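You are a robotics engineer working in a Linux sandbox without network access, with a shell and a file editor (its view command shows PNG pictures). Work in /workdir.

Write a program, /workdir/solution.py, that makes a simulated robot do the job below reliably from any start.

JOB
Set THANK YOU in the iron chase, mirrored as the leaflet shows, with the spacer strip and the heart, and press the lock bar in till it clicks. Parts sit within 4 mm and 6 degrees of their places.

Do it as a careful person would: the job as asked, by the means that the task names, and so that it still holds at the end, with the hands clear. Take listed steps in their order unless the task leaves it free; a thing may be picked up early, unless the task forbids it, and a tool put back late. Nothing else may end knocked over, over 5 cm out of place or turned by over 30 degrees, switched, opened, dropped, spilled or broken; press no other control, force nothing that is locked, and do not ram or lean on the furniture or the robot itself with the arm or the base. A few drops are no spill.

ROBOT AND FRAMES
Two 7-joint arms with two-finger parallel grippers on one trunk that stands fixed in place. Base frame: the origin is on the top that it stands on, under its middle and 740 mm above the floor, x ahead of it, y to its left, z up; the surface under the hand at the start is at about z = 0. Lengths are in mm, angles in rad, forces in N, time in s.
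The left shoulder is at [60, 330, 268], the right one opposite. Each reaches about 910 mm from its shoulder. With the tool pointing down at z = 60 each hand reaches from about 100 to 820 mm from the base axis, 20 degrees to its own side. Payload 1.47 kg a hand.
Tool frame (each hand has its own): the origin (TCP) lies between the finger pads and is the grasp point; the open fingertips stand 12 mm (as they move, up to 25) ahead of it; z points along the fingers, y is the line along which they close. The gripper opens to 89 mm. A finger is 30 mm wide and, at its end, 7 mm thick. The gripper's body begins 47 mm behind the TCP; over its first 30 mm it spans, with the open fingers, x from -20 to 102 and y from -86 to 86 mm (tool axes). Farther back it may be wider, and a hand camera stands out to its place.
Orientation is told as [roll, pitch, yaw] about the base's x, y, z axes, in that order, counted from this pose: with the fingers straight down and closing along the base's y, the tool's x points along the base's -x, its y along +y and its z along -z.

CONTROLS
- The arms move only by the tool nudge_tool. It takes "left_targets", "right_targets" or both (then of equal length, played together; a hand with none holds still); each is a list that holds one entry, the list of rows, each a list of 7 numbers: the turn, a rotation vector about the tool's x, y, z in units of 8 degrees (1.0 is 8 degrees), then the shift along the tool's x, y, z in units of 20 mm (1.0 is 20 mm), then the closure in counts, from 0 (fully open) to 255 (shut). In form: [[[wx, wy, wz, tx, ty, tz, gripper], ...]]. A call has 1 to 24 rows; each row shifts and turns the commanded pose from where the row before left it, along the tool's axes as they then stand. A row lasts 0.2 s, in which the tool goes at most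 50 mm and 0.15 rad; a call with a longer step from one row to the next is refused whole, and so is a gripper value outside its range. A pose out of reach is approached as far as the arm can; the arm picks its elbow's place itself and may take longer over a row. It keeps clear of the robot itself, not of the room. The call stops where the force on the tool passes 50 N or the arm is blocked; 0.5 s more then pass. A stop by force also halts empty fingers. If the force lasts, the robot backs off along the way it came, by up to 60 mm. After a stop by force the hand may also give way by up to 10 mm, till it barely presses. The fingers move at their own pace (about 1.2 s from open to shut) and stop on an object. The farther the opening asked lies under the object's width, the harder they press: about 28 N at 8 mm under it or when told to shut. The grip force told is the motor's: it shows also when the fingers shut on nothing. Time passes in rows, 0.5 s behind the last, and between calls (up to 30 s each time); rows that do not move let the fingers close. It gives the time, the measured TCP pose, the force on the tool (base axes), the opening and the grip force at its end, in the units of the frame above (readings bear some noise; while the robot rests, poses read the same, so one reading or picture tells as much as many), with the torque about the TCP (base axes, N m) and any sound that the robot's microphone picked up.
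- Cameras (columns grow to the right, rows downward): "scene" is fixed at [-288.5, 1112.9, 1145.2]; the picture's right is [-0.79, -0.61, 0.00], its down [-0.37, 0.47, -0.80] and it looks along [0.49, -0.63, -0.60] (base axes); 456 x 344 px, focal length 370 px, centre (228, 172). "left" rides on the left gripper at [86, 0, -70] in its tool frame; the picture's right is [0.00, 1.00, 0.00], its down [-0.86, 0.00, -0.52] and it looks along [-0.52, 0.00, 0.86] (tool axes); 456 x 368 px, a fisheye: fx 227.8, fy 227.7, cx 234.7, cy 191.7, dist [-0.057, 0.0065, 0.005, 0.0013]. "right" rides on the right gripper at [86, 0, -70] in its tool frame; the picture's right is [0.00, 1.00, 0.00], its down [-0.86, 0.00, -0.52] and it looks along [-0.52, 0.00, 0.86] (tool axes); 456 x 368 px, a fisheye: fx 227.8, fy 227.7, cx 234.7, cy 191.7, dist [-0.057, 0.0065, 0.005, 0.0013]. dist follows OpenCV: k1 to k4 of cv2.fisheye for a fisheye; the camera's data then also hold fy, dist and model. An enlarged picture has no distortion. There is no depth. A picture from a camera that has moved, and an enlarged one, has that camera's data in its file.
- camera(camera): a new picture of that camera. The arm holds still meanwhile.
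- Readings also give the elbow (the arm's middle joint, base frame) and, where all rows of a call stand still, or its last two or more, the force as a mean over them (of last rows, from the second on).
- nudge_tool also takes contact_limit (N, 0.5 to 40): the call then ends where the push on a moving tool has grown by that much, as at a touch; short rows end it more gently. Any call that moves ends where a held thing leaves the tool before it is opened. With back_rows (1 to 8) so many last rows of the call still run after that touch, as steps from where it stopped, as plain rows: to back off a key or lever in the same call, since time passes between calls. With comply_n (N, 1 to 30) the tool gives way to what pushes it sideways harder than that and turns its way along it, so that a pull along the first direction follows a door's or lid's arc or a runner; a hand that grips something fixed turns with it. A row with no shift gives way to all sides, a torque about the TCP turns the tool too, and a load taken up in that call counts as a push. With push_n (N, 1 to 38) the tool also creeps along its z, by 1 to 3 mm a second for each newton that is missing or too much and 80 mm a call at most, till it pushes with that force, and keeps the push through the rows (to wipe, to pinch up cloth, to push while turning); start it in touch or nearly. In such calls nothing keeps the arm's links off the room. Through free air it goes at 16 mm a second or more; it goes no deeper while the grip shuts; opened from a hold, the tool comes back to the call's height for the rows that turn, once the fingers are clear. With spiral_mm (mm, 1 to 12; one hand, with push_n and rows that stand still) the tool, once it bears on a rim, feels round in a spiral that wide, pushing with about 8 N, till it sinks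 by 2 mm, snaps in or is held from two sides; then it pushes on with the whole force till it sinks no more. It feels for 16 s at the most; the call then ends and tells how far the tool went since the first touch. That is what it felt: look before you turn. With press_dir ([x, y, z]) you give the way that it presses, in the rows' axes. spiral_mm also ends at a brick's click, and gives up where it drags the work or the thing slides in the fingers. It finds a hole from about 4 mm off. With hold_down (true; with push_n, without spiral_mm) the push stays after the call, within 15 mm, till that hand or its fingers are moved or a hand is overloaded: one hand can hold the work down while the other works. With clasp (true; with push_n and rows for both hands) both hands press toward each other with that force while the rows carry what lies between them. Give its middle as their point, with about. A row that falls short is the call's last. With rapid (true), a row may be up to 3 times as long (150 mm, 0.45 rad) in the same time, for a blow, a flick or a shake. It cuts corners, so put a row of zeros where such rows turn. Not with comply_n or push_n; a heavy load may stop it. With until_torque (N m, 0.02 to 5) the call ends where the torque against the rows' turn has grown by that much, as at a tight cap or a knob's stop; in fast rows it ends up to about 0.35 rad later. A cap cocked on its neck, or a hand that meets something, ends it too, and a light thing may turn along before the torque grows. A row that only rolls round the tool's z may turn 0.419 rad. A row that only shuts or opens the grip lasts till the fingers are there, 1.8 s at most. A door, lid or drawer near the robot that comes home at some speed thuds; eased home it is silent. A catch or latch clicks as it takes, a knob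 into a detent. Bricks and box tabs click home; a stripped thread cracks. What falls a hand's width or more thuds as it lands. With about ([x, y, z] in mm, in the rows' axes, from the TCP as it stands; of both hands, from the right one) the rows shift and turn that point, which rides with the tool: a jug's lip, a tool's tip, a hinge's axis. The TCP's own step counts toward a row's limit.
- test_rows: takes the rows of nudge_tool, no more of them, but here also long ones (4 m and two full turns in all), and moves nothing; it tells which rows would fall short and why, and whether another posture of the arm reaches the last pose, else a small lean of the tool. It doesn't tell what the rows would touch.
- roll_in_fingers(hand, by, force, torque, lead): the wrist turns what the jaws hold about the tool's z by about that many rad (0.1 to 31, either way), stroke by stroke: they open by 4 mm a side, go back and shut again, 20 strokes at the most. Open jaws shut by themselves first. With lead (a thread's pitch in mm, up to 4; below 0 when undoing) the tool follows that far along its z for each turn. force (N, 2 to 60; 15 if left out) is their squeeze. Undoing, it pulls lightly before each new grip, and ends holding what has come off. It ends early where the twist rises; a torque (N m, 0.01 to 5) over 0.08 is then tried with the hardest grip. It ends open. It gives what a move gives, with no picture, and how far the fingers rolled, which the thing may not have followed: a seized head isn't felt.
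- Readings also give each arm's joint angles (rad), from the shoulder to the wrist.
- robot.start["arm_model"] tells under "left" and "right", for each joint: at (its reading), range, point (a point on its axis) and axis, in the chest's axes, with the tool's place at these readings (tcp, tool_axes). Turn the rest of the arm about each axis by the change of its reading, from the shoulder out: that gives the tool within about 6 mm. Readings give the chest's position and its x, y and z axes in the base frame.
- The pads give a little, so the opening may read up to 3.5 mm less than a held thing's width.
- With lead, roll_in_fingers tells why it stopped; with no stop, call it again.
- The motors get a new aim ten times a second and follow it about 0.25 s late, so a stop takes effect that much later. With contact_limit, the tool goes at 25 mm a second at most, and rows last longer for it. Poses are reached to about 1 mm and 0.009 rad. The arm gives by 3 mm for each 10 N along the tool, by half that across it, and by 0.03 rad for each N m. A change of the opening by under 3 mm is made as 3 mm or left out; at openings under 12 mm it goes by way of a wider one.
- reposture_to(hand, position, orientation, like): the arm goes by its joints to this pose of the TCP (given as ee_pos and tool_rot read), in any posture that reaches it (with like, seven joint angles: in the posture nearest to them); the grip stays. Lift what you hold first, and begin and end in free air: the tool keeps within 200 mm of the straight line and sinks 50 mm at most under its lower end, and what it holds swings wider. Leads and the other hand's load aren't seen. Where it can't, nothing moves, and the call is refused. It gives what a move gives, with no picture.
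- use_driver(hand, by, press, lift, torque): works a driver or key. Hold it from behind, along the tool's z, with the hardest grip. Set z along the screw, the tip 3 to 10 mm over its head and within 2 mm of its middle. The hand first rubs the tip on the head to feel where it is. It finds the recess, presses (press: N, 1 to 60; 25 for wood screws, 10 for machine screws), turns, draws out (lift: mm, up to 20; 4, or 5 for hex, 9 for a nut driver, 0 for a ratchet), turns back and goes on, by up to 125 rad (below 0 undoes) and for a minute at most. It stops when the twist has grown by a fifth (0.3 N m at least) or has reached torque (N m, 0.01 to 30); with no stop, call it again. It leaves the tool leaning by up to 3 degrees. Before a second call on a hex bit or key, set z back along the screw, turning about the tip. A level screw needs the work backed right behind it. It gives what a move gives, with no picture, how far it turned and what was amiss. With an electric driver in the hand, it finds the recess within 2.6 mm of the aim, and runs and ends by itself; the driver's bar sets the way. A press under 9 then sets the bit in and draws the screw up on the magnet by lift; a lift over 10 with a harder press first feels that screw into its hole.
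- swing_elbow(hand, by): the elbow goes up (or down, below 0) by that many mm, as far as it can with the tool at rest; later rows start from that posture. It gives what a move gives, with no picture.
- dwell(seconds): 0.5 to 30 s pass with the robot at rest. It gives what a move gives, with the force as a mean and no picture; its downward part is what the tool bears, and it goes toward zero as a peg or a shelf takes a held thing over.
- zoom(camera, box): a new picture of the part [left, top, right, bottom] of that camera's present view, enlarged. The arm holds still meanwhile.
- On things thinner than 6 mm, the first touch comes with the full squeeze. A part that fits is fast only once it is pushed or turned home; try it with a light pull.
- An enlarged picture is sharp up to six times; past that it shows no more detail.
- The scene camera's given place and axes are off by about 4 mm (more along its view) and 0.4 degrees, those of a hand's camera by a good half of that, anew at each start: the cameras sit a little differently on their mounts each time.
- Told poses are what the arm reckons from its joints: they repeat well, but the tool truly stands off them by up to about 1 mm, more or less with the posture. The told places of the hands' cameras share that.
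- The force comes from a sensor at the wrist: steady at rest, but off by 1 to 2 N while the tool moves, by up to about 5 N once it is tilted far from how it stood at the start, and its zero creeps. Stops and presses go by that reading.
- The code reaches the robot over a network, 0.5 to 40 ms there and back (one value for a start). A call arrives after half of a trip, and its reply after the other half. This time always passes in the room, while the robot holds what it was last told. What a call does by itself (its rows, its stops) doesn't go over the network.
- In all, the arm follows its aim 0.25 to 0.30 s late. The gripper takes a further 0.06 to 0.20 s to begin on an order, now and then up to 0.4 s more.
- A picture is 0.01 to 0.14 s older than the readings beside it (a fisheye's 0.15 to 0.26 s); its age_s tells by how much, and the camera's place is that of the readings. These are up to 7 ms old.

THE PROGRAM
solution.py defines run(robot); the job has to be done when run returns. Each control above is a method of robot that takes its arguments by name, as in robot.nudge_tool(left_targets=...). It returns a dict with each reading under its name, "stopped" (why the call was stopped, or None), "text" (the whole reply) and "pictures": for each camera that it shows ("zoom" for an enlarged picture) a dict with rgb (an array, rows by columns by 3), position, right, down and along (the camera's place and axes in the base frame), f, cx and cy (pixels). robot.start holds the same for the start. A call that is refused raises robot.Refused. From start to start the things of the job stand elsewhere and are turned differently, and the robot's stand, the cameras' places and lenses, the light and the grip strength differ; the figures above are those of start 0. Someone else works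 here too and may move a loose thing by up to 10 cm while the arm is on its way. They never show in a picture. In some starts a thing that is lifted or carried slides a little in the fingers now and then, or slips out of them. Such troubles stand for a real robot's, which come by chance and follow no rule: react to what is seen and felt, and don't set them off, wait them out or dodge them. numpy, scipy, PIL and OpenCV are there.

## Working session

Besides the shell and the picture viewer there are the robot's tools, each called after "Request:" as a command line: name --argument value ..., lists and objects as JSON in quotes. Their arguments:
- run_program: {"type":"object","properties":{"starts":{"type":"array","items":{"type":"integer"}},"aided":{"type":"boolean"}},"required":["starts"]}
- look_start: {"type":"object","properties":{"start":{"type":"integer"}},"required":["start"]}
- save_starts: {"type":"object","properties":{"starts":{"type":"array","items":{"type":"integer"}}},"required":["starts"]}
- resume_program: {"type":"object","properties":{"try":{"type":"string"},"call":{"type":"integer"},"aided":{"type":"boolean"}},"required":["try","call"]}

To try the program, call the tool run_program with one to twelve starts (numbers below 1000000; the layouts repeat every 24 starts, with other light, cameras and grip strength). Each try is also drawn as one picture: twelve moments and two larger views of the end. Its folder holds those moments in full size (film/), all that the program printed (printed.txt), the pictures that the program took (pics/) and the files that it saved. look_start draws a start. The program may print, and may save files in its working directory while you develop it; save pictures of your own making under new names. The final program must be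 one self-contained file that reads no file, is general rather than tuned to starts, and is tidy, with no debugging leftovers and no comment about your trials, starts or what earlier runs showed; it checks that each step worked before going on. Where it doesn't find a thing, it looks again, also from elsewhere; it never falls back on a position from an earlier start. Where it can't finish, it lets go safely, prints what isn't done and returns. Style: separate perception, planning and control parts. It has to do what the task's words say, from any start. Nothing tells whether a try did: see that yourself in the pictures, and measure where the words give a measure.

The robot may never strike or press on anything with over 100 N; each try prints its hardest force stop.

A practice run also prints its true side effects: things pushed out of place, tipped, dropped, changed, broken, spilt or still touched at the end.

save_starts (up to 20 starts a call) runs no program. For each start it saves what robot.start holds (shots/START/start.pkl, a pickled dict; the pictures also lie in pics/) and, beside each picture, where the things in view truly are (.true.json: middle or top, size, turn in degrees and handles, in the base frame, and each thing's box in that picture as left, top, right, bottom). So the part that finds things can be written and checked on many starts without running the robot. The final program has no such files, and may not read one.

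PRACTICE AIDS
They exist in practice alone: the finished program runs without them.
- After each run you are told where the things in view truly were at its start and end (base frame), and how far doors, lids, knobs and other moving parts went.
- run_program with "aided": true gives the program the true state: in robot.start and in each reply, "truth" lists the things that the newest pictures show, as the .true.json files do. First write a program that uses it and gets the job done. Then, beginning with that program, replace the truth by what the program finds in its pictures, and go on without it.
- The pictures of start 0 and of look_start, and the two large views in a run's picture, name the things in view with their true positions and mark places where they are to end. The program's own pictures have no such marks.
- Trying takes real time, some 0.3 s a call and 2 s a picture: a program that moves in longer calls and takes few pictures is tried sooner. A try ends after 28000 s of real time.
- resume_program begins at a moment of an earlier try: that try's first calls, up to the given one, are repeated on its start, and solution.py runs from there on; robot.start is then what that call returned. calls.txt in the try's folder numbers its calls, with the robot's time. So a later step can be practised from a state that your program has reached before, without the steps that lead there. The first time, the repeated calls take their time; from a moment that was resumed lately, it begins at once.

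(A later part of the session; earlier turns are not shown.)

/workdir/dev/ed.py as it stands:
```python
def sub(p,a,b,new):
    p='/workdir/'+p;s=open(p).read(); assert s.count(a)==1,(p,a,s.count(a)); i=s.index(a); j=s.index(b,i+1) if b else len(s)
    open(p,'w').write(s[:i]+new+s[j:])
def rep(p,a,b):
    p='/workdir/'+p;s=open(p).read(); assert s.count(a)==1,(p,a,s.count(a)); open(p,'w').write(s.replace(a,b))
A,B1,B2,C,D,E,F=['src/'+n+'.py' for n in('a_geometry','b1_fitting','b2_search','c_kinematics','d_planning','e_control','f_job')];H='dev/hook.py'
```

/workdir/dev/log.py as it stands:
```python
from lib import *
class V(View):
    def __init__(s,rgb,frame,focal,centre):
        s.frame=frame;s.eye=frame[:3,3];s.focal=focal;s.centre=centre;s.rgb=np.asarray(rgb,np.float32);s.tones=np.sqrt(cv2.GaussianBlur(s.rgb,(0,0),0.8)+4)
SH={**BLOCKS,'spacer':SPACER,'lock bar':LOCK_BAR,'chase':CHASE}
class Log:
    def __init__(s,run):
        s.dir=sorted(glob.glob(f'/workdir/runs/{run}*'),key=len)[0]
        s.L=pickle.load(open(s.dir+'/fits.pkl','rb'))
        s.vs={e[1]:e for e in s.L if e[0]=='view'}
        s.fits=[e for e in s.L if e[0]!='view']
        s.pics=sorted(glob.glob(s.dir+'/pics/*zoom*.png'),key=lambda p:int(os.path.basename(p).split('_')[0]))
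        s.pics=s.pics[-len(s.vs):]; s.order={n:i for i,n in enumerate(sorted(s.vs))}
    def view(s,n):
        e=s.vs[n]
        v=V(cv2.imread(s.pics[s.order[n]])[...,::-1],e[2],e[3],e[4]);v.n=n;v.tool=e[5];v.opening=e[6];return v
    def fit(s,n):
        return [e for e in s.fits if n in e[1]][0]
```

```bash
cd /workdir; cat src/e_control.py src/b1_fitting.py
```

```text
# =============================================================================
# Control
# =============================================================================

class Trouble(Exception):
    """A step did not work out; the caller may look again and repeat it."""


class DeadEnd(Exception):
    """The job cannot be finished."""


class Hand:
    """One arm with its gripper."""

    def __init__(self, robot, side):
        self.robot, self.side = robot, side
        self.arms = {tuck: Arm(robot.start, side, tuck) for tuck in (0, 1, -1)}
        self.clicks = 0
        self.read(robot.start)
        self.aim = self.pose.copy()     # the commanded pose, from which rows count
        self.closure = 0.0
        self.part = self.grasp = None   # what it holds, and the tool's pose in that part's frame

    def read(self, reply):
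        side = self.side
        self.reply = reply
        self.pose = pose(reply[side + "_ee_pos"],
                         Rotation.from_euler("xyz", reply[side + "_tool_rot"]).as_matrix()
                         @ TOOL_DOWN)
        self.joints = np.array(reply[side + "_joint angles"])
        self.force = np.array(reply[side + "_wrist_force"])
        self.opening = reply[side + "_width"]
        sounds = reply["text"].partition("heard:")[2]
        self.clicks += "snap" in sounds or "click" in sounds

    @property
    def arm(self):
        return self.arms[tuck_of(self.joints)]

    def load_boxes(self):
        return placed(inverse(self.grasp), self.part.boxes) if self.part else []

    def boxes(self):
        return hand_boxes(min(self.opening, FULLY_OPEN)) + self.load_boxes()

    def part_pose(self):
        return self.pose @ inverse(self.grasp)

    def holds(self):
        return self.part is not None and -5 < self.opening - grip_width(self.part, self.grasp) < 2

    def rows(self, waypoints, step, swivel=0.14):
        rows, last = [], self.aim
        for waypoint in waypoints:
            shift = waypoint[:3, 3] - last[:3, 3]
            spin = rotation_vector(last[:3, :3].T @ waypoint[:3, :3])
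            count = int(max(np.linalg.norm(shift) / step, np.linalg.norm(spin) / swivel)) + 1
            for k in range(count):
                axes = last[:3, :3] @ rotation(spin * k / count)
                row = [*spin / count / np.radians(8), *axes.T @ shift / count / 20, self.closure]
                rows.append([float(value) for value in row])
            last = waypoint
        return rows

    def nudge(self, rows, **options):
        self.read(self.robot.nudge_tool(**{self.side + "_targets": [rows]}, **options))
        return not self.reply["stopped"] and "out of reach" not in self.reply["text"]

    def can_follow(self, before, route, after):
        """Asks the robot, without moving, whether the arm gets through all these waypoints."""
        chosen = np.unique(np.linspace(0, len(route) - 2, 17).round().astype(int))
        rows = self.rows([*before, *(route[k] for k in chosen), route[-1], *after], 1000.0, 4.0)
        return "fall short" not in self.robot.test_rows(**{self.side + "_targets": [rows]})["text"]

    def follow(self, waypoints, step=45.0, **options):
        """Moves through the waypoints in straight lines; tells whether it got to the last."""
        rows = self.rows(waypoints, step)
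        done = all(self.nudge(rows[i:i + 24], **options) for i in range(0, len(rows), 24))
        shift, angle = distance(self.pose, waypoints[-1])
        self.aim = (waypoints[-1] if done and shift < 1.2 and angle < 0.01 else self.pose).copy()
        return done and shift < 6 and angle < 0.05

    def feel(self, waypoints, limit=4.0, step=3.0):
        """Like follow, but slowly and only as far as nothing is in the way."""
        return self.follow(waypoints, step, contact_limit=limit)

    def shift(self, vector, step=20.0):
        return self.follow([pose(vector) @ self.aim], step)

    def press(self, direction, limit):
        """Presses harder and harder, up to the limit; tells whether something clicked."""
        clicks, zero = self.clicks, self.force
        for _ in range(24):
            self.shift(1.5 * direction)
            if self.clicks > clicks or self.reply["stopped"] or (zero - self.force) @ direction > limit:
                break
        return self.clicks > clicks

    def reposture(self, joints):
        """Goes by the joints; tells whether the arm has come to about that posture."""
        target, = self.arm.tools(joints[None])
        orientation = Rotation.from_matrix(target[:3, :3] @ TOOL_DOWN).as_euler("xyz")
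        try:
            self.read(self.robot.reposture_to(hand=self.side, position=target[:3, 3].tolist(),
                                              orientation=orientation.tolist(),
                                              like=joints.tolist()))
        except self.robot.Refused:
            return False
        self.aim = (target if distance(self.pose, target)[0] < 4 else self.pose).copy()
        return not self.reply["stopped"] and abs(self.joints - joints).max() < 0.6

    def set_opening(self, opening):
        closure = float(np.clip((FULLY_OPEN - opening) / 0.35, 0, 255))
        if closure != self.closure:
            self.closure = closure
            self.nudge([[0, 0, 0, 0, 0, 0, closure]])

    def grip(self, part, grasp):
        self.part, self.grasp = part, grasp
        self.set_opening(0)
        return self.holds()

    def release(self, spare):
        """Opens the fingers by `spare` beyond the part's width; gives the part's pose."""
        frame = self.part_pose()
        self.set_opening(grip_width(self.part, self.grasp) + spare)
        self.part = self.grasp = None
        return frame


# =============================================================================
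# Perception
# =============================================================================

class View:
    """An undistorted picture and the pose of the camera that took it."""

    def __init__(self, picture, mount_error=np.eye(4)):
        left, _, right = np.linalg.svd(np.c_[picture["right"], picture["down"], picture["along"]])
        self.frame = pose(picture["position"], left @ right) @ mount_error
        self.eye = self.frame[:3, 3]
        self.focal = picture["f"]
        self.centre = np.array([picture["cx"], picture["cy"]]) - 0.5
        self.rgb = np.asarray(picture["rgb"], np.float32)
        self.tones = np.sqrt(cv2.GaussianBlur(self.rgb, (0, 0), 0.8) + 4)

    def project(self, points):
        local = (points - self.eye) @ self.frame[:3, :3]
        return local[..., :2] / np.maximum(local[..., 2:], 1.0) * self.focal + self.centre

    def shows(self, pixels, border=2):
        return ((pixels > border) & (pixels < np.array(self.rgb.shape[1::-1]) - 1 - border)).all(-1)

    def pixels_per_mm(self, point):
        return self.focal / max((point - self.eye) @ self.frame[:3, 2], 1.0)


def sample(image, pixels):
    return cv2.remap(image, pixels.astype(np.float32), None, cv2.INTER_LINEAR,
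                     borderMode=cv2.BORDER_REPLICATE)


ANY_CHANGE, BRIGHTER, WARMER = (0, 0, 0), (0.8, 0.55, 0.2), (1.3, 0, -1.1)


@dataclass
class Edges:
    """Points on a model's visible edges, each with the edge's direction and with the way in which
    the picture's colours change toward the right of that direction."""
    points: np.ndarray
    tangents: np.ndarray
    changes: np.ndarray

    def __add__(self, other):
        return Edges(np.r_[self.points, other.points], np.r_[self.tangents, other.tangents],
                     np.r_[self.changes, other.changes])

    def __getitem__(self, chosen):
        return Edges(self.points[chosen], self.tangents[chosen], self.changes[chosen])


def line_edges(lines, spacing, margin=0.0, change=ANY_CHANGE):
    points, tangents = [np.zeros((0, 3))], [np.zeros((0, 3))]
    for start, end in np.array(lines, float):
        length = np.linalg.norm(end - start)
        count = max(int((length - 2 * margin) / spacing), 1)
        along = length / 2 + (np.arange(count) - (count - 1) / 2) * spacing
        tangents.append(np.tile(unit(end - start), (count, 1)))
        points.append(start + along[:, None] * tangents[-1])
    points = np.vstack(points)
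    return Edges(points, np.vstack(tangents), np.tile(change, (len(points), 1)))


def outline_edges(outlines, height, spacing, margin=0.0, change=ANY_CHANGE):
    return line_edges([((*a, height), (*b, height)) for outline in outlines
                       for a, b in zip(outline, np.roll(outline, -1, 0))], spacing, margin, change)


@cache
def sharp_box_edges(shape):
    """A box's edges, and the normals of the two faces that meet at each point."""
    edges, normals = line_edges([], 1), []
    for along in np.eye(3):
        for first, second in ((1, 1), (1, -1), (-1, 1), (-1, -1)):
            a, b = first * np.roll(along, 1), second * np.roll(along, 2)
            line = line_edges([((a + b - along) * shape.half, (a + b + along) * shape.half)],
                              min(shape.half @ along / 6, 5.0), 1 + shape.bevel)
            edges += line
            normals += [(a, b)] * len(line.points)
    return edges, np.array(normals)


def box_edges(shape, eye):
    """The edges of a slightly rounded box, as they appear from the eye."""
    edges, normals = sharp_box_edges(shape)
    sight, corner = unit(eye - edges.points), normals.sum(1)
    facing = (normals * sight[:, None]).sum(2)
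    bulge = unit(np.where(facing.min(1)[:, None] > 0, corner, np.cross(edges.tangents, sight)))
    bulge *= np.sign((bulge * corner).sum(1))[:, None]
    if shape is LOCK_BAR:       # its steel mirrors the table well before it curves out of sight
        bulge = unit(bulge + corner)
    points = edges.points + shape.bevel * (bulge - corner)
    shown = facing.max(1) > 0.25 if shape in STRIPS else (
        (facing.max(1) > 0.06) & ((facing.min(1) < 0) | (facing.min(1) > 0.08)))
    return replace(edges, points=points)[shown]


@cache
def face_picture(shape, per_mm=8):
    """The shape's face from above, head up: 1 on the glyph, 0 beside it."""
    width, length = np.ceil(2 * shape.half[:2] * per_mm).astype(int)
    corners = [np.round(16 * per_mm * (shape.half[:2] + outline * (1, -1)) - 8).astype(np.int32)
               for outline in shape.face]
    return cv2.fillPoly(np.zeros((length, width), np.uint8), corners, 1, shift=4).astype(np.float32)


def on_glyph(shape, points):
    pixels = 8 * (shape.half[:2] + points[None, :, :2] * (1, -1))
    return sample(face_picture(shape), pixels)[0] > 0.5


@cache
def face_edges(shape):
    return outline_edges(shape.face, shape.half[2] + shape.relief, 2.0, 0.3,
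                         ANY_CHANGE if shape is CHASE else WARMER if shape.relief else BRIGHTER)


def glyph_edges(shape, eye):
    """Where a glyph borders on its block: its grey top, or the foot of a wall that shows well."""
    top = face_edges(shape)
    outward, sight = np.cross(top.tangents, Z), eye - top.points
    rise = shape.relief * sight / sight[:, 2:]
    wall = (outward * rise).sum(1)
    behind = top.points + 0.7 * outward + np.where(wall[:, None] > 0, rise, -rise)
    clear = ~on_glyph(shape, behind) & (abs(behind[:, :2]) < shape.half[:2] - 0.3).all(1)
    foot = Edges(top.points - shape.relief * Z, top.tangents, np.tile(BRIGHTER, (len(wall), 1)))
    return top[clear & (wall < 1.2)] + foot[clear & (wall >= 1.2)]


@cache
def wall_edges(inner):
    """The top and the foot of the chase's outer or inner walls."""
    half = BED + RIM_BEVEL if inner else CHASE.half[:2] - RIM_BEVEL
    outline = np.array(rectangle(*-half, *half))[::-1 if inner else 1]
    return [outline_edges([outline], height, 3.0, 3.0, BRIGHTER)
            for height in (CHASE.half[2], -CHASE.half[2] + RIM_BEVEL)]


def chase_edges(eye):
    """The chase is darker than what lies behind it, and its rim brighter than its walls."""
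    edges = face_edges(CHASE)
    for inner in (False, True):
        top, foot = wall_edges(inner)
        lean = (np.cross(top.tangents, Z) * unit(eye - top.points)).sum(1)
        edges += top[lean < -0.15 * inner] + replace(top, tangents=-top.tangents)[lean > 0.08]
        if not inner:
            edges += foot[lean > 0]
    return edges


def face_shows(shape, eye):
    return bool(shape.face) and unit(eye - shape.half[2] * Z)[2] > 0.25


def visible_edges(shape, eye):
    if shape is CHASE:
        return chase_edges(eye)
    edges = box_edges(shape, eye)
    if face_shows(shape, eye) and not shape.relief:
        edges += face_edges(shape)
    elif face_shows(shape, eye):
        sight = eye - edges.points
        for height in shape.half[2] + np.array([0.0, 0.5, 1.0]) * shape.relief:
            ahead = np.maximum(height - edges.points[:, 2:], 0) / sight[:, 2:]
            clear = ~on_glyph(shape, edges.points + ahead * sight)
            edges, sight = edges[clear], sight[clear]
        edges += glyph_edges(shape, eye)
    return edges


def hidden(points, eye, boxes):
    """Which of the points lie behind one of the boxes, each a pose and half its size."""
    result = np.zeros(len(points), bool)
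    for frame, half in boxes:
        start = apply(inverse(frame), points)
        ray = apply(inverse(frame), eye) - start + 1e-9
        low, high = (-half - start) / ray, (half - start) / ray
        enter, leave = np.minimum(low, high).max(1), np.maximum(low, high).min(1)
        result |= (enter < leave) & (leave > 0) & (enter < 1)
    return result


def find_edges(view, edges, frame, reach):
    """Searches across each edge; gives the edge's normal, the offset in pixels and the contrast."""
    points = apply(frame, edges.points)
    pixels = view.project(points)
    along = unit(view.project(points + edges.tangents @ frame[:3, :3].T) - pixels)
    across = np.c_[-along[:, 1], along[:, 0]]
    step = max(reach / 12, 0.5)
    offsets = np.arange(-np.ceil(reach / step) - 2, np.ceil(reach / step) + 2.5) * step
    line = pixels[:, None] + across[:, None] * offsets[:, None]
    profile = sum(sample(view.tones, line + k * along[:, None]) for k in (-2.5, 0, 2.5)) / 3
    slope = profile[:, 4:] - profile[:, :-4] if step < 0.6 else profile[:, 3:-1] - profile[:, 1:-3]
    contrast = np.where(edges.changes.any(1)[:, None], (slope * edges.changes[:, None]).sum(2),
                        np.linalg.norm(slope, axis=2))
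    offsets = offsets[2:-2]
    peak = (contrast[:, 1:-1] >= contrast[:, :-2]) & (contrast[:, 1:-1] >= contrast[:, 2:])
    best = (peak * contrast[:, 1:-1] * np.exp(-(offsets[1:-1] / reach) ** 2)).argmax(1)
    rows = np.arange(len(best))
    before, top, after = (contrast[rows, best + k] for k in range(3))
    offset = offsets[best + 1] + step * np.clip(
        0.5 * (before - after) / (before - 2 * top + after - 1e-9), -1, 1)
    return across, offset, top * (peak[rows, best] & view.shows(pixels))


@dataclass
class Fit:
    frame: np.ndarray
    score: float        # the share of the model's edges that the pictures confirm
    count: int = 0      # how many edge points were in view

    @property
    def evidence(self):
        return self.count * (self.score - 0.5)


def edges_in_view(views, model, frame, boxes):
    seen = []
    for view in views:
        edges = model(apply(inverse(frame), view.eye))
        points = apply(frame, edges.points)
        edges = edges[view.shows(view.project(points)) & ~hidden(points, view.eye, boxes)]
        if len(edges.points) > 3:
            seen.append((view, edges))
    return seen


def fit_edges(views, model, guess, reaches, slack=(10.0, 10.0, 10.0, 0.5, 0.5, 0.5), boxes=()):
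    """Moves a model, within about `slack` of the guess, onto the edges in the pictures.

    `model` gives the edges for an eye in the model's frame; `reaches` are the search
    widths in mm, round by round; `boxes` may hide parts of it.
    """
    frame, stiffness = guess.copy(), np.diag(1 / np.square(slack))
    for count, reach in enumerate(reaches):
        if count % 3 == 0:
            seen = edges_in_view(views, model, frame, boxes)
            if not seen:
                return Fit(guess, 0.0)
        slopes, errors, weights = [], [], []
        for view, edges in seen:
            width = max(reach * view.pixels_per_mm(frame[:3, 3]), 1.5)
            across, offset, contrast = find_edges(view, edges, frame, width)
            points = apply(frame, edges.points)
            moved = view.project(points + 0.1 * frame[:3, :3].T[:, None]) - view.project(points)
            gradient = (moved * across).sum(2).T / 0.1
            slopes.append(np.c_[gradient, np.cross(edges.points, gradient)] / width)
            errors.append(offset / width)
            weights.append(np.clip(contrast / 0.7 - 0.2, 0, 1) * (1 + edges.changes.any(1)))
        slopes, errors, weights = np.vstack(slopes), np.hstack(errors), np.hstack(weights)
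        drift = inverse(guess) @ frame
        drift = np.r_[drift[:3, 3], cv2.Rodrigues(drift[:3, :3])[0].ravel()]
        step = np.zeros(6)
        for _ in range(4):
            weighted = slopes.T * weights / (1 + ((errors - slopes @ step) / 0.35) ** 2)
            step = np.linalg.solve(weighted @ slopes + stiffness,
                                   weighted @ errors - stiffness @ drift)
        frame = frame @ pose(step[:3], rotation(step[3:]))
    confirmed = []
    for view, edges in seen:
        scale = view.pixels_per_mm(frame[:3, 3])
        _, offset, contrast = find_edges(view, edges, frame, max(1.5 * scale, 4.0))
        confirmed += list(np.clip(contrast / 0.4 - 0.3, 0, 1)
                          * np.exp(-(offset / max(0.5 * scale, 1.6)) ** 2))
    return Fit(frame, np.mean(confirmed), len(confirmed))


def fit_shape(views, shape, guess, reach=2.5, **options):
    marks = np.r_[shape.corners(guess), [guess[:3, 3]]]
    views = [view for view in views if view.shows(view.project(marks)).any()]
    reaches = [*np.geomspace(reach, 0.6, 7), 0.6, 0.6]
    return fit_edges(views, lambda eye: visible_edges(shape, eye), guess, reaches, **options)


def camera_mount_error(view, tool, opening):
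    """How the camera sits on its mount, from the outline of the open fingers; None if unclear."""
    y, tip = opening / 2, fingertip(opening)
    lines = np.array([((-14.3, y, tip - 24), (-14.3, y, tip - 4)),
                      ((-11.3, y, tip - 0.7), (11.3, y, tip - 0.7)),
                      ((13.5, y + 3, tip), (13.5, y + 6, tip)),
                      ((15, y + 7, tip - 4), (15, y + 7, tip - 15))])
    edges = line_edges([*lines[:, ::-1], *lines * (1, -1, 1)], 1.0, change=BRIGHTER)
    fit = fit_edges([view], lambda eye: edges, tool, [7, 6, 5, 4, 3, 2, 1.5, 1, 0.7, 0.6, 0.5],
                    slack=(8, 8, 8, 0.006, 0.006, 0.006))
    if fit.score > 0.65:
        return inverse(view.frame) @ tool @ inverse(fit.frame) @ view.frame
```

```bash
cd /workdir; sed -n '128,540p' src/b2_search.py
```

```text
def mean(image, width, height):
    return cv2.blur(image, kernel(width, height).shape[::-1])


def scan_bright_rectangles(top, image, length, widths, count):
    def rate(turned, usable):
        sides = []
        for right, down, span, gaps in ((0, 1, (0.9 * length, 0), widths),
                                        (1, 0, (0, 0.8 * min(widths)), [length])):
            slope = cv2.Sobel(turned, -1, right, down, scale=0.25) * usable
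            slope = mean(slope / (abs(slope) + 1.5), *span)
            rise, fall = (cv2.dilate(sign * slope, kernel(8 * right, 4 * down)) for sign in (1, -1))
            sides.append(np.max([np.minimum(shifted(rise, -right * gap / 2, -down * gap / 2),
                                            shifted(fall, right * gap / 2, down * gap / 2))
                                 for gap in gaps], 0))
        return sides[0] + 0.5 * sides[1]
    return scan(top, image, rate, count)


def colours(views, frame, points):
    """The colours at some of a part's points, from the picture that shows most of them."""
    pixels = [view.project(apply(frame, points)) for view in views]
    best = np.argmax([view.shows(at).sum() for view, at in zip(views, pixels)])
    shown = views[best].shows(pixels[best])
    return 1 + sample(views[best].rgb, pixels[best][None])[0][shown if shown.sum() > 2 else ...]


def best_fit(views, shape, guesses, reach, **options):
    return max((fit_shape(views, shape, guess, reach, **options) for guess in guesses),
               key=lambda fit: fit.score)


def spread(frame, reach, heights=(0,)):
    """Poses around a frame, shifted in its own plane and to the given heights."""
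    return [frame @ pose(shift) for shift in product((0, -reach, reach), (0, -reach, reach), heights)]


def label_strength(views, frame):
    """How much the place of the chase's label looks like brass, from 0 to 1."""
    points = [(x, y, CHASE.half[2]) for x in (-23, -19, -15, 15, 19, 23) for y in (60, 62, 64)]
    red, _, blue = np.median(colours(views, frame, points), axis=0)
    return np.clip((red - blue) / (red + 30), 0, 1)


def find_chase(top):
    """Looks for the dark rim, and takes the end with the brass label for the head."""
    def rate(turned, usable):
        x, y = (CHASE.half[:2] + BED) / 2
        long, short = mean(turned * usable, 2 * x, 10), mean(turned * usable, 10, 2 * y)
        walls = [shifted(long, 0, y), shifted(long, 0, -y), shifted(short, x, 0),
                 shifted(short, -x, 0)]
        return sum(walls) + 2 * np.min(walls, 0)
    valley = cv2.morphologyEx(top.tones[..., 1], cv2.MORPH_BLACKHAT, kernel(36, 36))
    (_, at, angle), = scan(top, np.tanh(valley / 2.5), rate, 1)
    guess = pose(top.place(at, MAT_TOP + CHASE.size[2]) - CHASE.half[2] * Z, rotation(angle * Z))
    away = unit((guess[:3, 3] - top.eye) * (1, 1, 0))
    fit = best_fit(top.views, CHASE, [pose(k * away) @ guess for k in (0, 4, 8)], 6.0,
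                   boxes=top.boxes, slack=(10, 10, 4, 0.08, 0.08, 0.3))
    guess = max((fit.frame, fit.frame @ turn(np.pi * Z)),
                key=lambda frame: label_strength(top.views, frame))
    return fit_shape(top.views, CHASE, guess, boxes=top.boxes, slack=(4, 4, 4, 0.05, 0.05, 0.1))


def top_colour(shape, views, frame, across=0.55):
    """The colour of a part's upper side, or, with `across` over 1, of what lies beside it."""
    up = upper_axis(frame)
    along = np.eye(3)[np.argmax(shape.half * (up == 0))]
    line = np.outer(np.linspace(-0.88, 0.88, 32), along) + up
    return np.percentile(colours(views, frame, (line + across * np.cross(up, along)) * shape.half),
                         60, axis=0)


def blueness(shape, views, frame):
    """Blue over red on a part's upper side: about 0.4 on a block, 0.7 on the spacer, 1 on steel."""
    red, _, blue = top_colour(shape, views, frame) + top_colour(shape, views, frame, -0.55)
    return blue / red


def ends_show(shape, views, frame):
    """Whether a strip's colour stops at both its ends, unlike that of a stretch of bare table."""
    steps = np.outer(np.arange(5, 20, 2), X)
    for end in (1, -1):
        edge = (upper_axis(frame) + end * X) * shape.half
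        inner, outer = (np.median(colours(views, frame, edge + k * steps), 0) for k in (1, -1))
        if abs(np.log(inner / outer)).max() < 0.25:
            return False
    return True


def looks_like(shape, views, frame):
    """Whether the part's upper side has the colours that it should have."""
    if shape is CHASE:
        return label_strength(views, frame) > 0.25
    up = upper_axis(frame)
    if shape.relief and up[2] < 1:
        return blueness(shape, views, frame) < 0.6
    if shape.relief:
        points = PATCH[np.all(abs(PATCH) < shape.half - 2, -1)] + shape.half[2] * Z
        dark = np.median(colours(views, frame, points[on_glyph(shape, points)] + shape.relief * Z), 0)
        light = np.percentile(colours(views, frame, points[~on_glyph(shape, points)]), 75, axis=0)
        return (light[0] > 1.25 * dark[0] and light[0] > 1.5 * light[2]
                and (dark[2] + 8) / (dark[0] + 8) > light[2] / light[0] - 0.05)
    red, green, blue = np.maximum(*(top_colour(shape, views, frame, k) for k in (-0.55, 0.55)))
    for sign in (1, -1):
        beside = top_colour(shape, views, frame, sign * (1 + 3.5 / (shape.half @ abs(np.cross(up, X)))))
        on_steel = shape is SPACER and beside.max() < 1.25 * beside.min()
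        if blue < 1.15 * beside[2] and not on_steel:
            return False
    return green < 1.25 * red and (blue > 0.7 * red if shape is LOCK_BAR else blue < 0.98 * red)


def settled(shape, frame, up, plane, eye):
    """The pose on a plane, side `up` on top, that looks from the eye about like the frame."""
    top = frame[:3, 3] + shape.half @ abs(upper_axis(frame)) * Z
    eye, top = apply(inverse(plane), [eye, top])
    x, y, _ = eye + (top - eye) * (2 * shape.half @ abs(up) - eye[2]) / (top[2] - eye[2])
    return plane @ pose((x, y, 0), rotation(heading(inverse(plane) @ frame) * Z)) @ lying(shape, up)


def fit_block(views, shape, guess, supports, boxes):
    """The best fit for a block near the guess: level on its support, unless tilted fits better."""
    rests = [settled(shape, guess, Z, plane, views[0].eye) for plane in supports(shape, guess)]
    level = best_fit(views, shape, rests, 3.0, boxes=boxes, slack=(6, 6, 1, 0.01, 0.01, 0.3))
    if level.score < 0.8:
        level = best_fit(views, shape, [frame for rest in rests for frame in spread(rest, 3.5)], 2.5,
                         boxes=boxes, slack=(6, 6, 1, 0.01, 0.01, 0.3))
    free = best_fit(views, shape, [guess, level.frame], 3.0, boxes=boxes,
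                    slack=(6, 6, 6, 0.3, 0.3, 0.3))
    return free if free.score > level.score + 0.04 else level


def fit_strip(views, shape, guess, supports, boxes=()):
    """The best fit for the spacer or the lock bar, lying on any of its long sides near the guess.

    `supports` gives the planes on which a part may rest at a pose; if it fits on none of them,
    it is taken to lean on something.
    """
    def rests(frame, sideways):
        for plane, up in product(supports(shape, frame), (Z, Y, -Z, -Y)[:4 if shape.face else 2]):
            for y in (0, -sideways, sideways):
                yield settled(shape, frame, up, plane, views[0].eye) @ pose(y * np.cross(up, X))

    def merit(fit):
        intrudes = gaps([fit.frame], shape.boxes, [TABLE, *boxes])[0] < -4
        return fit.evidence + 20 * looks_like(shape, views, fit.frame) - 40 * intrudes

    def best(frames, reach):
        ups = [(frame, abs(upper_axis(frame))) for frame in frames]
        fits = [fit_shape(views, shape, frame, reach, boxes=boxes,
                          slack=np.r_[10 - 9.7 * up, 0.005 + 0.1 * up + 0.005 * (1 - X)])
                for frame, up in ups]
        return max(fits, key=merit)

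    fit = best(rests(guess, 7.0), 4.0)
    fit = best([fit.frame @ pose(x * X) for x in range(-48, 49, 6)], 4.0)
    fit = best(rests(fit.frame, 2.5), 2.5)
    leaning = best_fit(views, shape, [fit.frame @ turn(pitch * Y) for pitch in (0, 0.2, -0.2)], 5.0,
                       boxes=boxes) if fit.score < 0.7 else fit
    return leaning if leaning.score > fit.score + 0.15 else fit


def find_strips(top, supports):
    """Fits for whatever might be the spacer or the lock bar: a list of (shape, fit).

    The bluer of two like strips is rather the lock bar.
    """
    found = []
    for value, at, angle in scan_bright_rectangles(top, top.tones[..., 2], 139, (8, 12, 16, 20), 4):
        for shape, sign, usual in ((SPACER, 1, 0.75), (LOCK_BAR, -1, 0.95)):
            flat = pose(top.place(at) - shape.half[1] * Z, rotation(angle * Z)) @ turn(np.pi / 2 * X)
            if value > 0.6 or (value > 0.3 and looks_like(shape, top.views, flat)):
                fit = fit_strip(top.views, shape, flat, supports, top.boxes)
                if fit.count > 40 and all(test(shape, top.views, fit.frame)
                                          for test in (looks_like, ends_show)):
                    miss = sign * (blueness(shape, top.views, fit.frame) - usual)
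                    fit.score -= 0.5 * np.clip(miss, 0, 0.25)
                    found.append((shape, fit))
    return found


def fit_toppled(views, shape, guesses, boxes):
    """The best fit for a block that lies as in one of the guesses, wherever its face may point."""
    slack = np.r_[6 - 5 * abs(upper_axis(guesses[0])), 0.02 + 0.3 * abs(upper_axis(guesses[0]))]
    twins = [guess @ turn(np.pi * axis) for guess in guesses for axis in (0 * X, X, Y, Z)]
    fits = [fit_shape(views, shape, twin, 4.0, boxes=boxes, slack=slack)
            for twin in twins if twin[2, 2] < 0.7]
    return max(fits, key=lambda fit: fit.evidence + 3 * (fit.frame[:3, 2] @ guesses[0][:3, 2]))


def find_toppled(top, shape, skip, supports):
    """Fits for a block that lies on a side or on its face: a list of (shape, fit)."""
    red, _, blue = cv2.split(cv2.GaussianBlur(top.rgb, (0, 0), 1.0) + 6)
    warmth = cv2.morphologyEx(np.maximum(np.log(red / blue), 0), cv2.MORPH_TOPHAT, kernel(80, 80))
    warmth = mean(warmth * (top.valid & ~skip & (red > 1.6 * blue)), 20, 20)
    found = []
    for _ in range(4):
        _, value, _, at = cv2.minMaxLoc(warmth)
        cv2.circle(warmth, at, int(35 / top.MM), 0, -1)
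        spot = pose(top.place(at, 18.0))
        for plane, up in product(supports(shape, spot) if value > 0.2 else [], (X, Y, -Z)):
            x, y, _ = apply(inverse(plane), spot[:3, 3])
            guesses = [plane @ frame @ lying(shape, up) for angle in np.arange(12) * np.pi / 12
                       for frame in spread(pose((x, y, 0), rotation(angle * Z)), 5.0)]
            rough = max((fit_edges(top.views, lambda eye: box_edges(shape, eye), guess, [5, 4, 3, 2],
                                   np.r_[8 - 7 * abs(up), 0.02 + 0.3 * abs(up)], top.boxes)
                         for guess in guesses), key=lambda fit: fit.evidence)
            fit = fit_toppled(top.views, shape, [rough.frame], top.boxes)
            found += [(shape, fit)] * int(looks_like(shape, top.views, fit.frame))
    return found


PATCH = 2.0 * np.stack(np.meshgrid(np.arange(-24, 25), np.arange(24, -25, -1), [0]), -1)[:, :, 0]


@cache
def face_patterns(only):
    """One or every block's face at every turn, on a 2 mm grid: its key, pattern and area."""
    keys, patterns, areas = [], [], []
    for shape in [only] if only else BLOCKS.values():
        blurred = cv2.GaussianBlur(face_picture(shape), (0, 0), 8)
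        for angle in np.radians(np.arange(0, 180 if shape.reversible else 360, 12)):
            local = PATCH[10:-10, 10:-10] @ rotation(angle * Z)
            area = (abs(local[..., :2]) < shape.half[:2]).all(-1).ravel()
            pattern = -sample(blurred, 8 * (shape.half[:2] + local[..., :2] * (1, -1))).ravel()
            keys.append((shape, angle))
            patterns.append(unit((pattern - pattern[area].mean()) * area))
            areas.append(area)
    return keys, np.array(patterns, np.float32), np.array(areas, np.float32)


def identify_block(views, spot, supports, boxes, only=None):
    """Which block's face, level or tilted, shows near the spot: (shape, fit) or None."""
    view = max(views, key=lambda view: view.shows(view.project(spot + PATCH[::3, ::3])).sum())
    feature = cv2.GaussianBlur(view.tones @ np.float32([1, 0, -0.4]), (0, 0),
                               np.clip(0.7 * view.pixels_per_mm(spot), 0.3, 6))
    keys, patterns, areas = face_patterns(only)
    matches = []
    for tilt in [0 * X] + [0.38 * rotation(k * np.pi / 4 * Z) @ X for k in range(8)]:
        plane = pose(spot, rotation(tilt))
        patch = sample(feature, view.project(apply(plane, PATCH)))
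        windows = np.lib.stride_tricks.sliding_window_view(patch - patch.mean(), (29, 29))
        windows = windows.reshape(-1, 29 * 29).T
        variance = areas @ windows ** 2 - (areas @ windows) ** 2 / areas.sum(1, keepdims=True)
        likeness = patterns @ windows / np.sqrt(variance + 0.1 * areas.sum(1, keepdims=True))
        for k in np.argsort(-likeness.max(1))[:3]:
            (shape, angle), (row, column) = keys[k], divmod(likeness[k].argmax(), 21)
            depth = (shape.half[2] + shape.relief / 2) * Z
            matches.append((likeness[k].max(), shape,
                            plane @ pose(PATCH[row + 14, column + 14] - depth, rotation(angle * Z))))
    matches.sort(key=lambda match: -match[0])
    matches = [match for k, match in enumerate(matches) if match[0] > 0.5
               and [other[1] for other in matches[:k]].count(match[1]) < (4 if only else 2)]
    fits = [(likeness, shape, fit_block(views, shape, guess, supports, boxes))
            for likeness, shape, guess in matches[:5]]
    fits = [entry for entry in fits if looks_like(entry[1], views, entry[2].frame)]
    if fits:
        return max(fits, key=lambda entry: entry[0] + 2 * entry[2].score)[1:]


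def block_spots(top, skip):
    """Places with dark strokes and edges that run all ways, outside the pixels to skip."""
    red, usable = top.tones[..., 0], morph(top.valid & ~skip, cv2.MORPH_ERODE, 4, 4)
    slope = (cv2.Sobel(red, -1, 1, 0) + 1j * cv2.Sobel(red, -1, 0, 1)) / 4
    strength = np.clip(abs(slope) - 0.5, 0, 1.5) * usable
    direction = strength * np.exp(2j * np.angle(slope))
    stroke = cv2.morphologyEx(red, cv2.MORPH_BLACKHAT, kernel(40, 40))
    stroke = np.clip(stroke - 1, 0, 1) * (usable & ~morph(top.green(), cv2.MORPH_DILATE, 4, 4))
    strength, along, across, stroke = (cv2.GaussianBlur(layer, (0, 0), 11 / top.MM) for layer in
                                       (strength, direction.real, direction.imag, stroke))
    busy = np.sqrt(np.maximum(strength - np.hypot(along, across), 0) * np.minimum(stroke, 0.3))
    spots = []
    while len(spots) < 16 and busy.max() > 0.24:
        at = cv2.minMaxLoc(busy)[3]
        spots.append(top.place(at, 28.0))
        cv2.circle(busy, at, int(30 / top.MM), 0, -1)
    return spots


class Camera:
    """The camera on one hand.  It takes pictures where the hand stands and never moves it."""

    def __init__(self, robot, hand):
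        self.robot, self.hand = robot, hand
        self.lens = robot.start["pictures"][hand.side]
        self.mount_error = None

    def zoom(self, points):
        """An enlarged picture that shows the points, as far as they are in sight."""
        lens, error = self.lens, np.eye(4) if self.mount_error is None else self.mount_error
        local = apply(inverse(self.hand.pose @ CAMERA_IN_TOOL @ error), points)
        angle = np.arctan2(np.hypot(local[:, 0], local[:, 1]), local[:, 2]).clip(0, 1.4)
        radius = angle * np.polyval([*lens["dist"][::-1], 1], angle ** 2)
        pixels = lens["f"] * radius[:, None] * unit(local[:, :2]) + (lens["cx"], lens["cy"])
        size = np.array(lens["rgb"].shape[1::-1])
        low = np.clip(pixels.min(0), 0, size - 30)
        high = np.clip(pixels.max(0), low + 30, size)
        reply = self.robot.zoom(camera=self.hand.side, box=[*low.tolist(), *high.tolist()])
        return View(reply["pictures"]["zoom"], error)

    def own_boxes(self):
        """The parts of the hand that may hide things."""
        return placed(self.hand.pose, grown(finger_boxes(self.hand.opening), 1.2)
                      + [box((-22, -90, -90), (22, 90, -46))])

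    def calibrate(self):
        """Finds how the camera sits on its mount, unless that is known; the fingers are open."""
        if self.mount_error is None:
            view = self.zoom(apply(self.hand.pose, CORNERS * (20, 60, 15) + 4 * Z))
            self.mount_error = camera_mount_error(view, self.hand.pose, self.hand.opening)

    def top_view(self, low, high, tiles=2):
        xs, ys = (np.linspace(low[k], high[k], tiles + 1) for k in (0, 1))
        views = [self.zoom([(x, y, 20) for x in np.linspace(x0 - 10, x1 + 10, 3)
                            for y in np.linspace(y0 - 10, y1 + 10, 3)])
                 for x0, x1 in zip(xs, xs[1:]) for y0, y1 in zip(ys, ys[1:])]
        return TopView(views, low, high, boxes=self.own_boxes())

    def close_views(self, shape, frame, margin):
        """One picture of a block, or one of each half of a long part."""
        corners = CORNERS * (shape.half + margin)
        if shape.relief:
            return [self.zoom(apply(frame, corners))]
        return [self.zoom(apply(frame, corners * (0.55, 1, 1) + 0.45 * end * corners[-1] * X))
                for end in (1, -1)]

    def find_parts(self, top, known, supports, thorough):
        """Sightings (shape, fit) in a top view, outside the `known` boxes."""
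        skip = top.behind(known)
        found, chase = find_strips(top, supports), find_chase(top)
        if chase.score > 0.55 and looks_like(CHASE, top.views, chase.frame):
            found.append((CHASE, chase))
            skip |= top.behind(grown(placed(chase.frame, chase_boxes()[1:]), 2))
        for spot in block_spots(top, skip):
            match = identify_block(top.views, spot, supports, top.boxes)
            if thorough and (not match or match[1].score < 0.8):
                view = self.zoom(spot + 45 * CORNERS * (1, 1, 0.3))
                match = identify_block([view], spot, supports, top.boxes)
            found += [match] if match else []
        return [(shape, fit) for shape, fit in found if fit.score > 0.55]

    def measure(self, shape, guess, supports, boxes):
        """The pose of a lying part near the guess, or None if it isn't there."""
        views, boxes = self.close_views(shape, guess, 18), boxes + self.own_boxes()
        if shape in STRIPS:
            fit = fit_strip(views, shape, guess, supports, boxes)
            flipped = fit.frame @ turn(np.pi * X)
            if not any(face_shows(shape, apply(inverse(frame), views[0].eye))
                       for frame in (fit.frame, flipped)) and flipped[:3, 2] @ guess[:3, 2] > 0:
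                fit.frame = flipped
        elif upper_axis(guess)[2] < 1:
            fit = fit_toppled(views, shape, spread(guess, 3.0, (0, -3, 3))[::2], boxes)
        else:
            fits = [fit_block(views, shape, guess, supports, boxes)]
            if fits[0].score < 0.85:
                match = identify_block(views, guess[:3, 3] * (1, 1, 0) + 29 * Z, supports, boxes, shape)
                fits += [match[1]] if match else []
            fit = fit_shape(views, shape, max(fits, key=lambda fit: fit.score).frame, 1.2,
                            boxes=boxes, slack=(10, 10, 10, 0.01, 0.01, 0.5))
        if fit.score > 0.62 and looks_like(shape, views, fit.frame):
            return nearest_twin(shape, fit.frame, guess)

    def measure_held(self, shape, grasp):
        """The tool's pose in the frame of the part that it holds, or None if that is unclear."""
        guess, boxes = self.hand.pose @ inverse(grasp), self.own_boxes()
        views = self.close_views(shape, guess, 7)
        across = abs(grasp[:3, 1])
        slack = np.r_[3 - 1.5 * across, 0.01 + 0.15 * across]
        fit = fit_shape(views, shape, guess, boxes=boxes, slack=slack)
        if fit.score < 0.8:
            slides = [guess @ pose(grasp[:3, :3] @ (x, 0, z), rotation(angle * across))
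                      for x in (-10, -5, 0, 5, 10) for z in (0, 4) for angle in (-0.2, 0, 0.2)]
            fit = max([fit] + [fit_shape(views, shape, slide, 3.0, boxes=boxes, slack=slack)
                               for slide in slides], key=lambda one: one.evidence)
        if fit.score > 0.55:
            return inverse(fit.frame) @ self.hand.pose

    def measure_offered(self, shape, guess, boxes):
        """The pose of a strip that the other hand holds out, or None."""
        fit = best_fit(self.close_views(shape, guess, 12), shape, spread(guess, 4.0), 3.5,
                       boxes=boxes + self.own_boxes(), slack=(4, 4, 2, 0.02, 0.03, 0.05))
        return fit.frame if fit.score > 0.5 else None

    def measure_chase(self, guess, contents, boxes, from_above):
        """The chase's pose near the guess, or None.

        Only from above does enough of it show to tell its height and tilt.
        """
        views = self.close_views(CHASE, guess, (10, 10, 0))
        boxes = boxes + self.own_boxes() + grown(placed(guess, contents), 1.5)
        if from_above:
            level = pose((*guess[:2, 3], MAT_TOP + CHASE.half[2]), rotation(heading(guess) * Z))
            options = dict(boxes=boxes, slack=(5, 5, 4, 0.05, 0.05, 0.1))
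            fit = fit_shape(views, CHASE, guess, 3.5, **options)
            if fit.score < 0.75:
                guesses = spread(guess, 5, (-3, 3)) + spread(level, 5, (0, -MAT_TOP))
                fit = best_fit(views, CHASE, guesses, 3.5, **options)
            fit = best_fit(views, CHASE, spread(fit.frame, 1.2), 1.5, **options)
            return fit.frame if fit.score > 0.6 else None
        fits = [fit_shape(views, CHASE, start, boxes=boxes, slack=(give, give, 0.15, 3e-4, 3e-4, give / 45))
                for start in spread(guess, 2.0) for give in (0.3, 2.0)]
        fit = max(fits, key=lambda fit: fit.score - 0.05 * distance(fit.frame, guess)[0])
        return fit.frame if fit.score > 0.5 and distance(fit.frame, guess)[0] < 4 else None
```

```bash
cd /workdir/dev; cat > e1.py <<'E'
from ed import *
rep(B2,'''        return (light[0] > 1.25 * dark[0] and light[0] > 1.5 * light[2]
                and (dark[2] + 8) / (dark[0] + 8) > light[2] / light[0] - 0.05)
''','''        greyer = (dark[2] + 8) / (dark[0] + 8) - light[2] / light[0]
        return light[0] > 1.5 * light[2] and greyer > (-0.05 if light[0] > 1.25 * dark[0] else 0.2)
''')
rep(E,'return done and shift < 6 and angle < 0.05','return done and shift < 10 and angle < 0.06')
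E
python3 e1.py; cat mv.py t15.py; python3 mv.py 021_start16 519 021_start16 570 021_start50 363; grep -E "^#(51[0-9]|5[67][0-9]) " ../runs/021_start16/log.txt | cut -c1-200
```

```text
from log import *
ims=[]
a=sys.argv[1:]
for run,n in zip(a[::2],map(int,a[1::2])):
    L=Log(run);e=L.fit(n);v=L.view(n);im=drawfit(v,SH[e[2]],e[3],k=2,boxes=e[6]);cv2.putText(im,f'{run} {n} {e[2]} {e[4]:.2f}',(5,40),0,1.2,(0,0,255),3);ims.append(im)
mont(ims,'/workdir/m1.png',min(3,len(ims)),520)
from log import *
class Cam(Camera):
    def __init__(s,L,n):
        s.v=[L.view(k) for k in L.fit(n)[1]]
    def close_views(s,*a): return s.v
    def own_boxes(s): return placed(s.v[0].tool, grown(finger_boxes(s.v[0].opening), 1.2)+ [box((-22, -90, -90), (22, 90, -46))])
def world(L,n):
    st=[s for s in pickle.load(open(L.dir+'/states.pkl','rb')) if s['n']<n][-1]
    w=World([np.array([60,330.]),np.array([60,-330.])]);w.mat,w.leaflet,w.chase=st['mat'],st['leaflet'],st['chase']
    w.loose={SH[k]:v for k,v in st['loose'].items()};w.seated={SH[k]:v for k,v in st['seated'].items()};return w,st
if __name__=='__main__':
  L=Log(sys.argv[1])
  for n in map(int,sys.argv[2:]):
    e=L.fit(n);w,_=world(L,n);t=time.time();F=Cam(L,n).measure(SH[e[2]],e[5],w.supports,w.things(SH[e[2]]))
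    print(n,e[2],f'{e[4]:.2f}',show(e[3]),'->',F is not None and show(F),f'{time.time()-t:.1f}s')
#517 782s held lock bar 0.97 [-1.46 -0.17 -0.88 r[0.  0.1 0.1]] w15.6
#519 782s chase hover 0.12 False true(183,62,18.0 y-137 T0) [1.40 1.43 -0.01 r[-0.  -0.  -0.5]]
#519 782s Again: the chase is not where it was.
#563 848s chase above 0.81 (185.9,60.4,16.4 y-136.8 T0.9) true(183,62,18.0 y-137 T0) [-1.07 4.24 -0.99 r[-0.1  0.2  0.1]]
#565 848s measure lock bar True 0.90 (151.9,94.7,21.0 y-137.1 T0.7) true(151,96,24.0 y-137 T0) vs guess [1.26 -0.54 -0.01 r[ 0.  -0.2 -0.3]]
#565 848s SEATED lock bar misfit 0.23 [1.26 -2.34 -0.01 r[ 0.  -0.2 -0.3]]
#565 848s STATE lock bar right [ 0.3  0.2  0.8  2.2  0.1  1.  -2.2]
#570 858s chase hover 0.28 False true(183,62,18.0 y-137 T0) [1.49 0.99 -0.00 r[-0.   0.  -0.1]]
#570 858s Again: the chase is not where it was.
#570 858s STATE lock bar right [ 0.6  0.1  0.8  2.3 -0.2  0.7  0.7]
#575 864s chase above 0.86 (183.6,64.0,17.3 y-136.8 T0.6) true(183,62,18.0 y-137 T0) [-0.81 -4.21 0.91 r[-0.8 -0.3  0. ]]
```

View /workdir/m1.png

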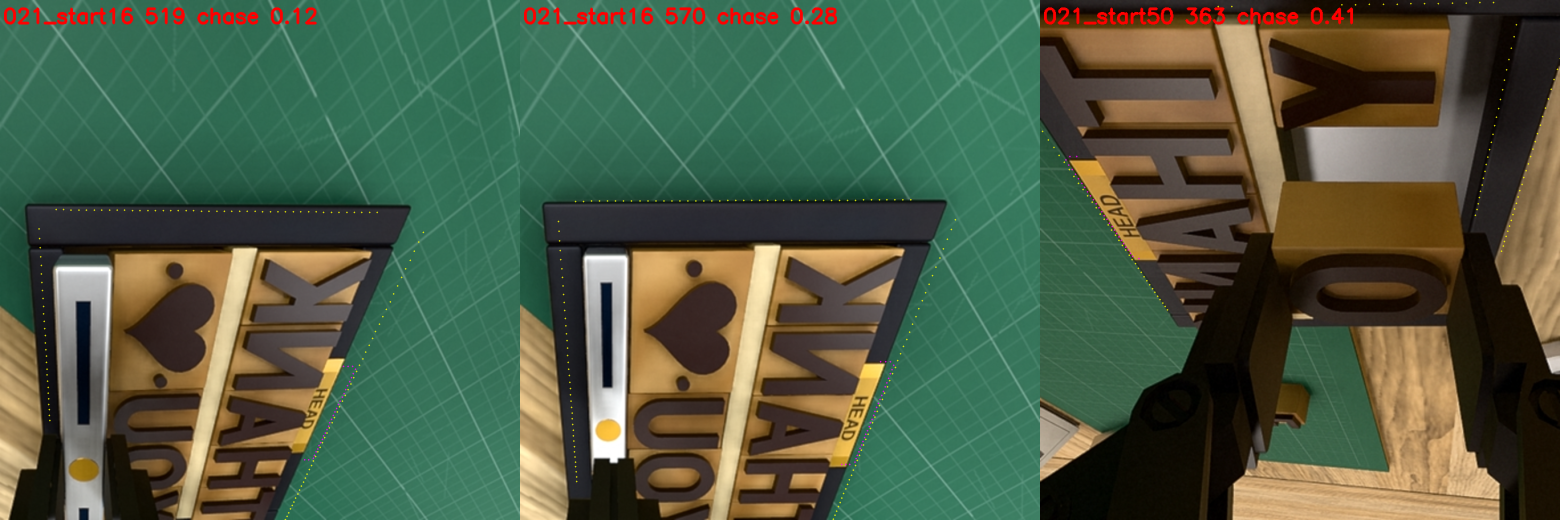

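```bash
cd /workdir/dev; grep -hE "chase (above|hover)" ../runs/021_start16/log.txt | cut -c1-120 | tail -14; python3 mv.py 021_start16 563 021_start16 575 021_start16 562
```

```text
#345 546s chase hover 0.77 (182.6,61.5,16.7 y-137.1 T0.6) true(183,62,18.0 y-137 T0) [0.54 -0.37 0.13 r[ 0. -0.  0.]]
#359 569s chase above 0.92 (182.7,60.9,16.6 y-137.0 T0.5) true(183,62,18.0 y-137 T0) [0.33 0.54 -0.09 r[ 0.  -0.1  0.1]]
#398 624s chase hover 0.87 (181.9,61.6,17.3 y-136.8 T0.5) true(183,62,18.0 y-137 T0) [0.12 -1.03 0.76 r[ 0.  -0.   0.2]]
#411 642s chase above 0.87 (183.7,64.3,17.4 y-136.7 T0.9) true(183,62,18.0 y-137 T0) [-3.17 -0.74 0.08 r[0.3 0.1 0.2]]
#427 662s chase hover 0.84 (182.1,62.4,17.4 y-136.8 T0.9) true(183,62,18.0 y-137 T0) [2.44 0.32 -0.04 r[-0.  -0.  -0.1]]
#443 686s chase above 0.79 (183.2,59.8,17.6 y-136.7 T3.9) true(183,62,18.0 y-137 T0) [1.01 2.68 0.22 r[ 3.2 -0.1  0.1]]
#519 782s chase hover 0.12 False true(183,62,18.0 y-137 T0) [1.40 1.43 -0.01 r[-0.  -0.  -0.5]]
#533 807s chase above 0.86 (183.7,64.4,17.4 y-136.7 T0.8) true(183,62,18.0 y-137 T0) [-3.47 -3.08 0.01 r[-3.4  0.2 -0. ]
#551 830s chase hover 0.74 (182.2,62.8,17.4 y-137.0 T0.8) true(183,62,18.0 y-137 T0) [2.19 0.14 -0.05 r[-0.  -0.  -0.2]]
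#563 848s chase above 0.81 (185.9,60.4,16.4 y-136.8 T0.9) true(183,62,18.0 y-137 T0) [-1.07 4.24 -0.99 r[-0.1  0.2  0.1]
#570 858s chase hover 0.28 False true(183,62,18.0 y-137 T0) [1.49 0.99 -0.00 r[-0.   0.  -0.1]]
#575 864s chase above 0.86 (183.6,64.0,17.3 y-136.8 T0.6) true(183,62,18.0 y-137 T0) [-0.81 -4.21 0.91 r[-0.8 -0.3  0. ]
#580 871s chase hover 0.77 (182.6,61.9,17.7 y-136.9 T0.6) true(183,62,18.0 y-137 T0) [2.15 0.89 0.45 r[ 0.  -0.  -0.2]]
#594 890s chase above 0.85 (185.7,60.7,17.1 y-137.1 T0.6) true(183,62,18.0 y-137 T0) [-1.42 3.04 -0.62 r[ 0.6  0.1 -0.1]
```

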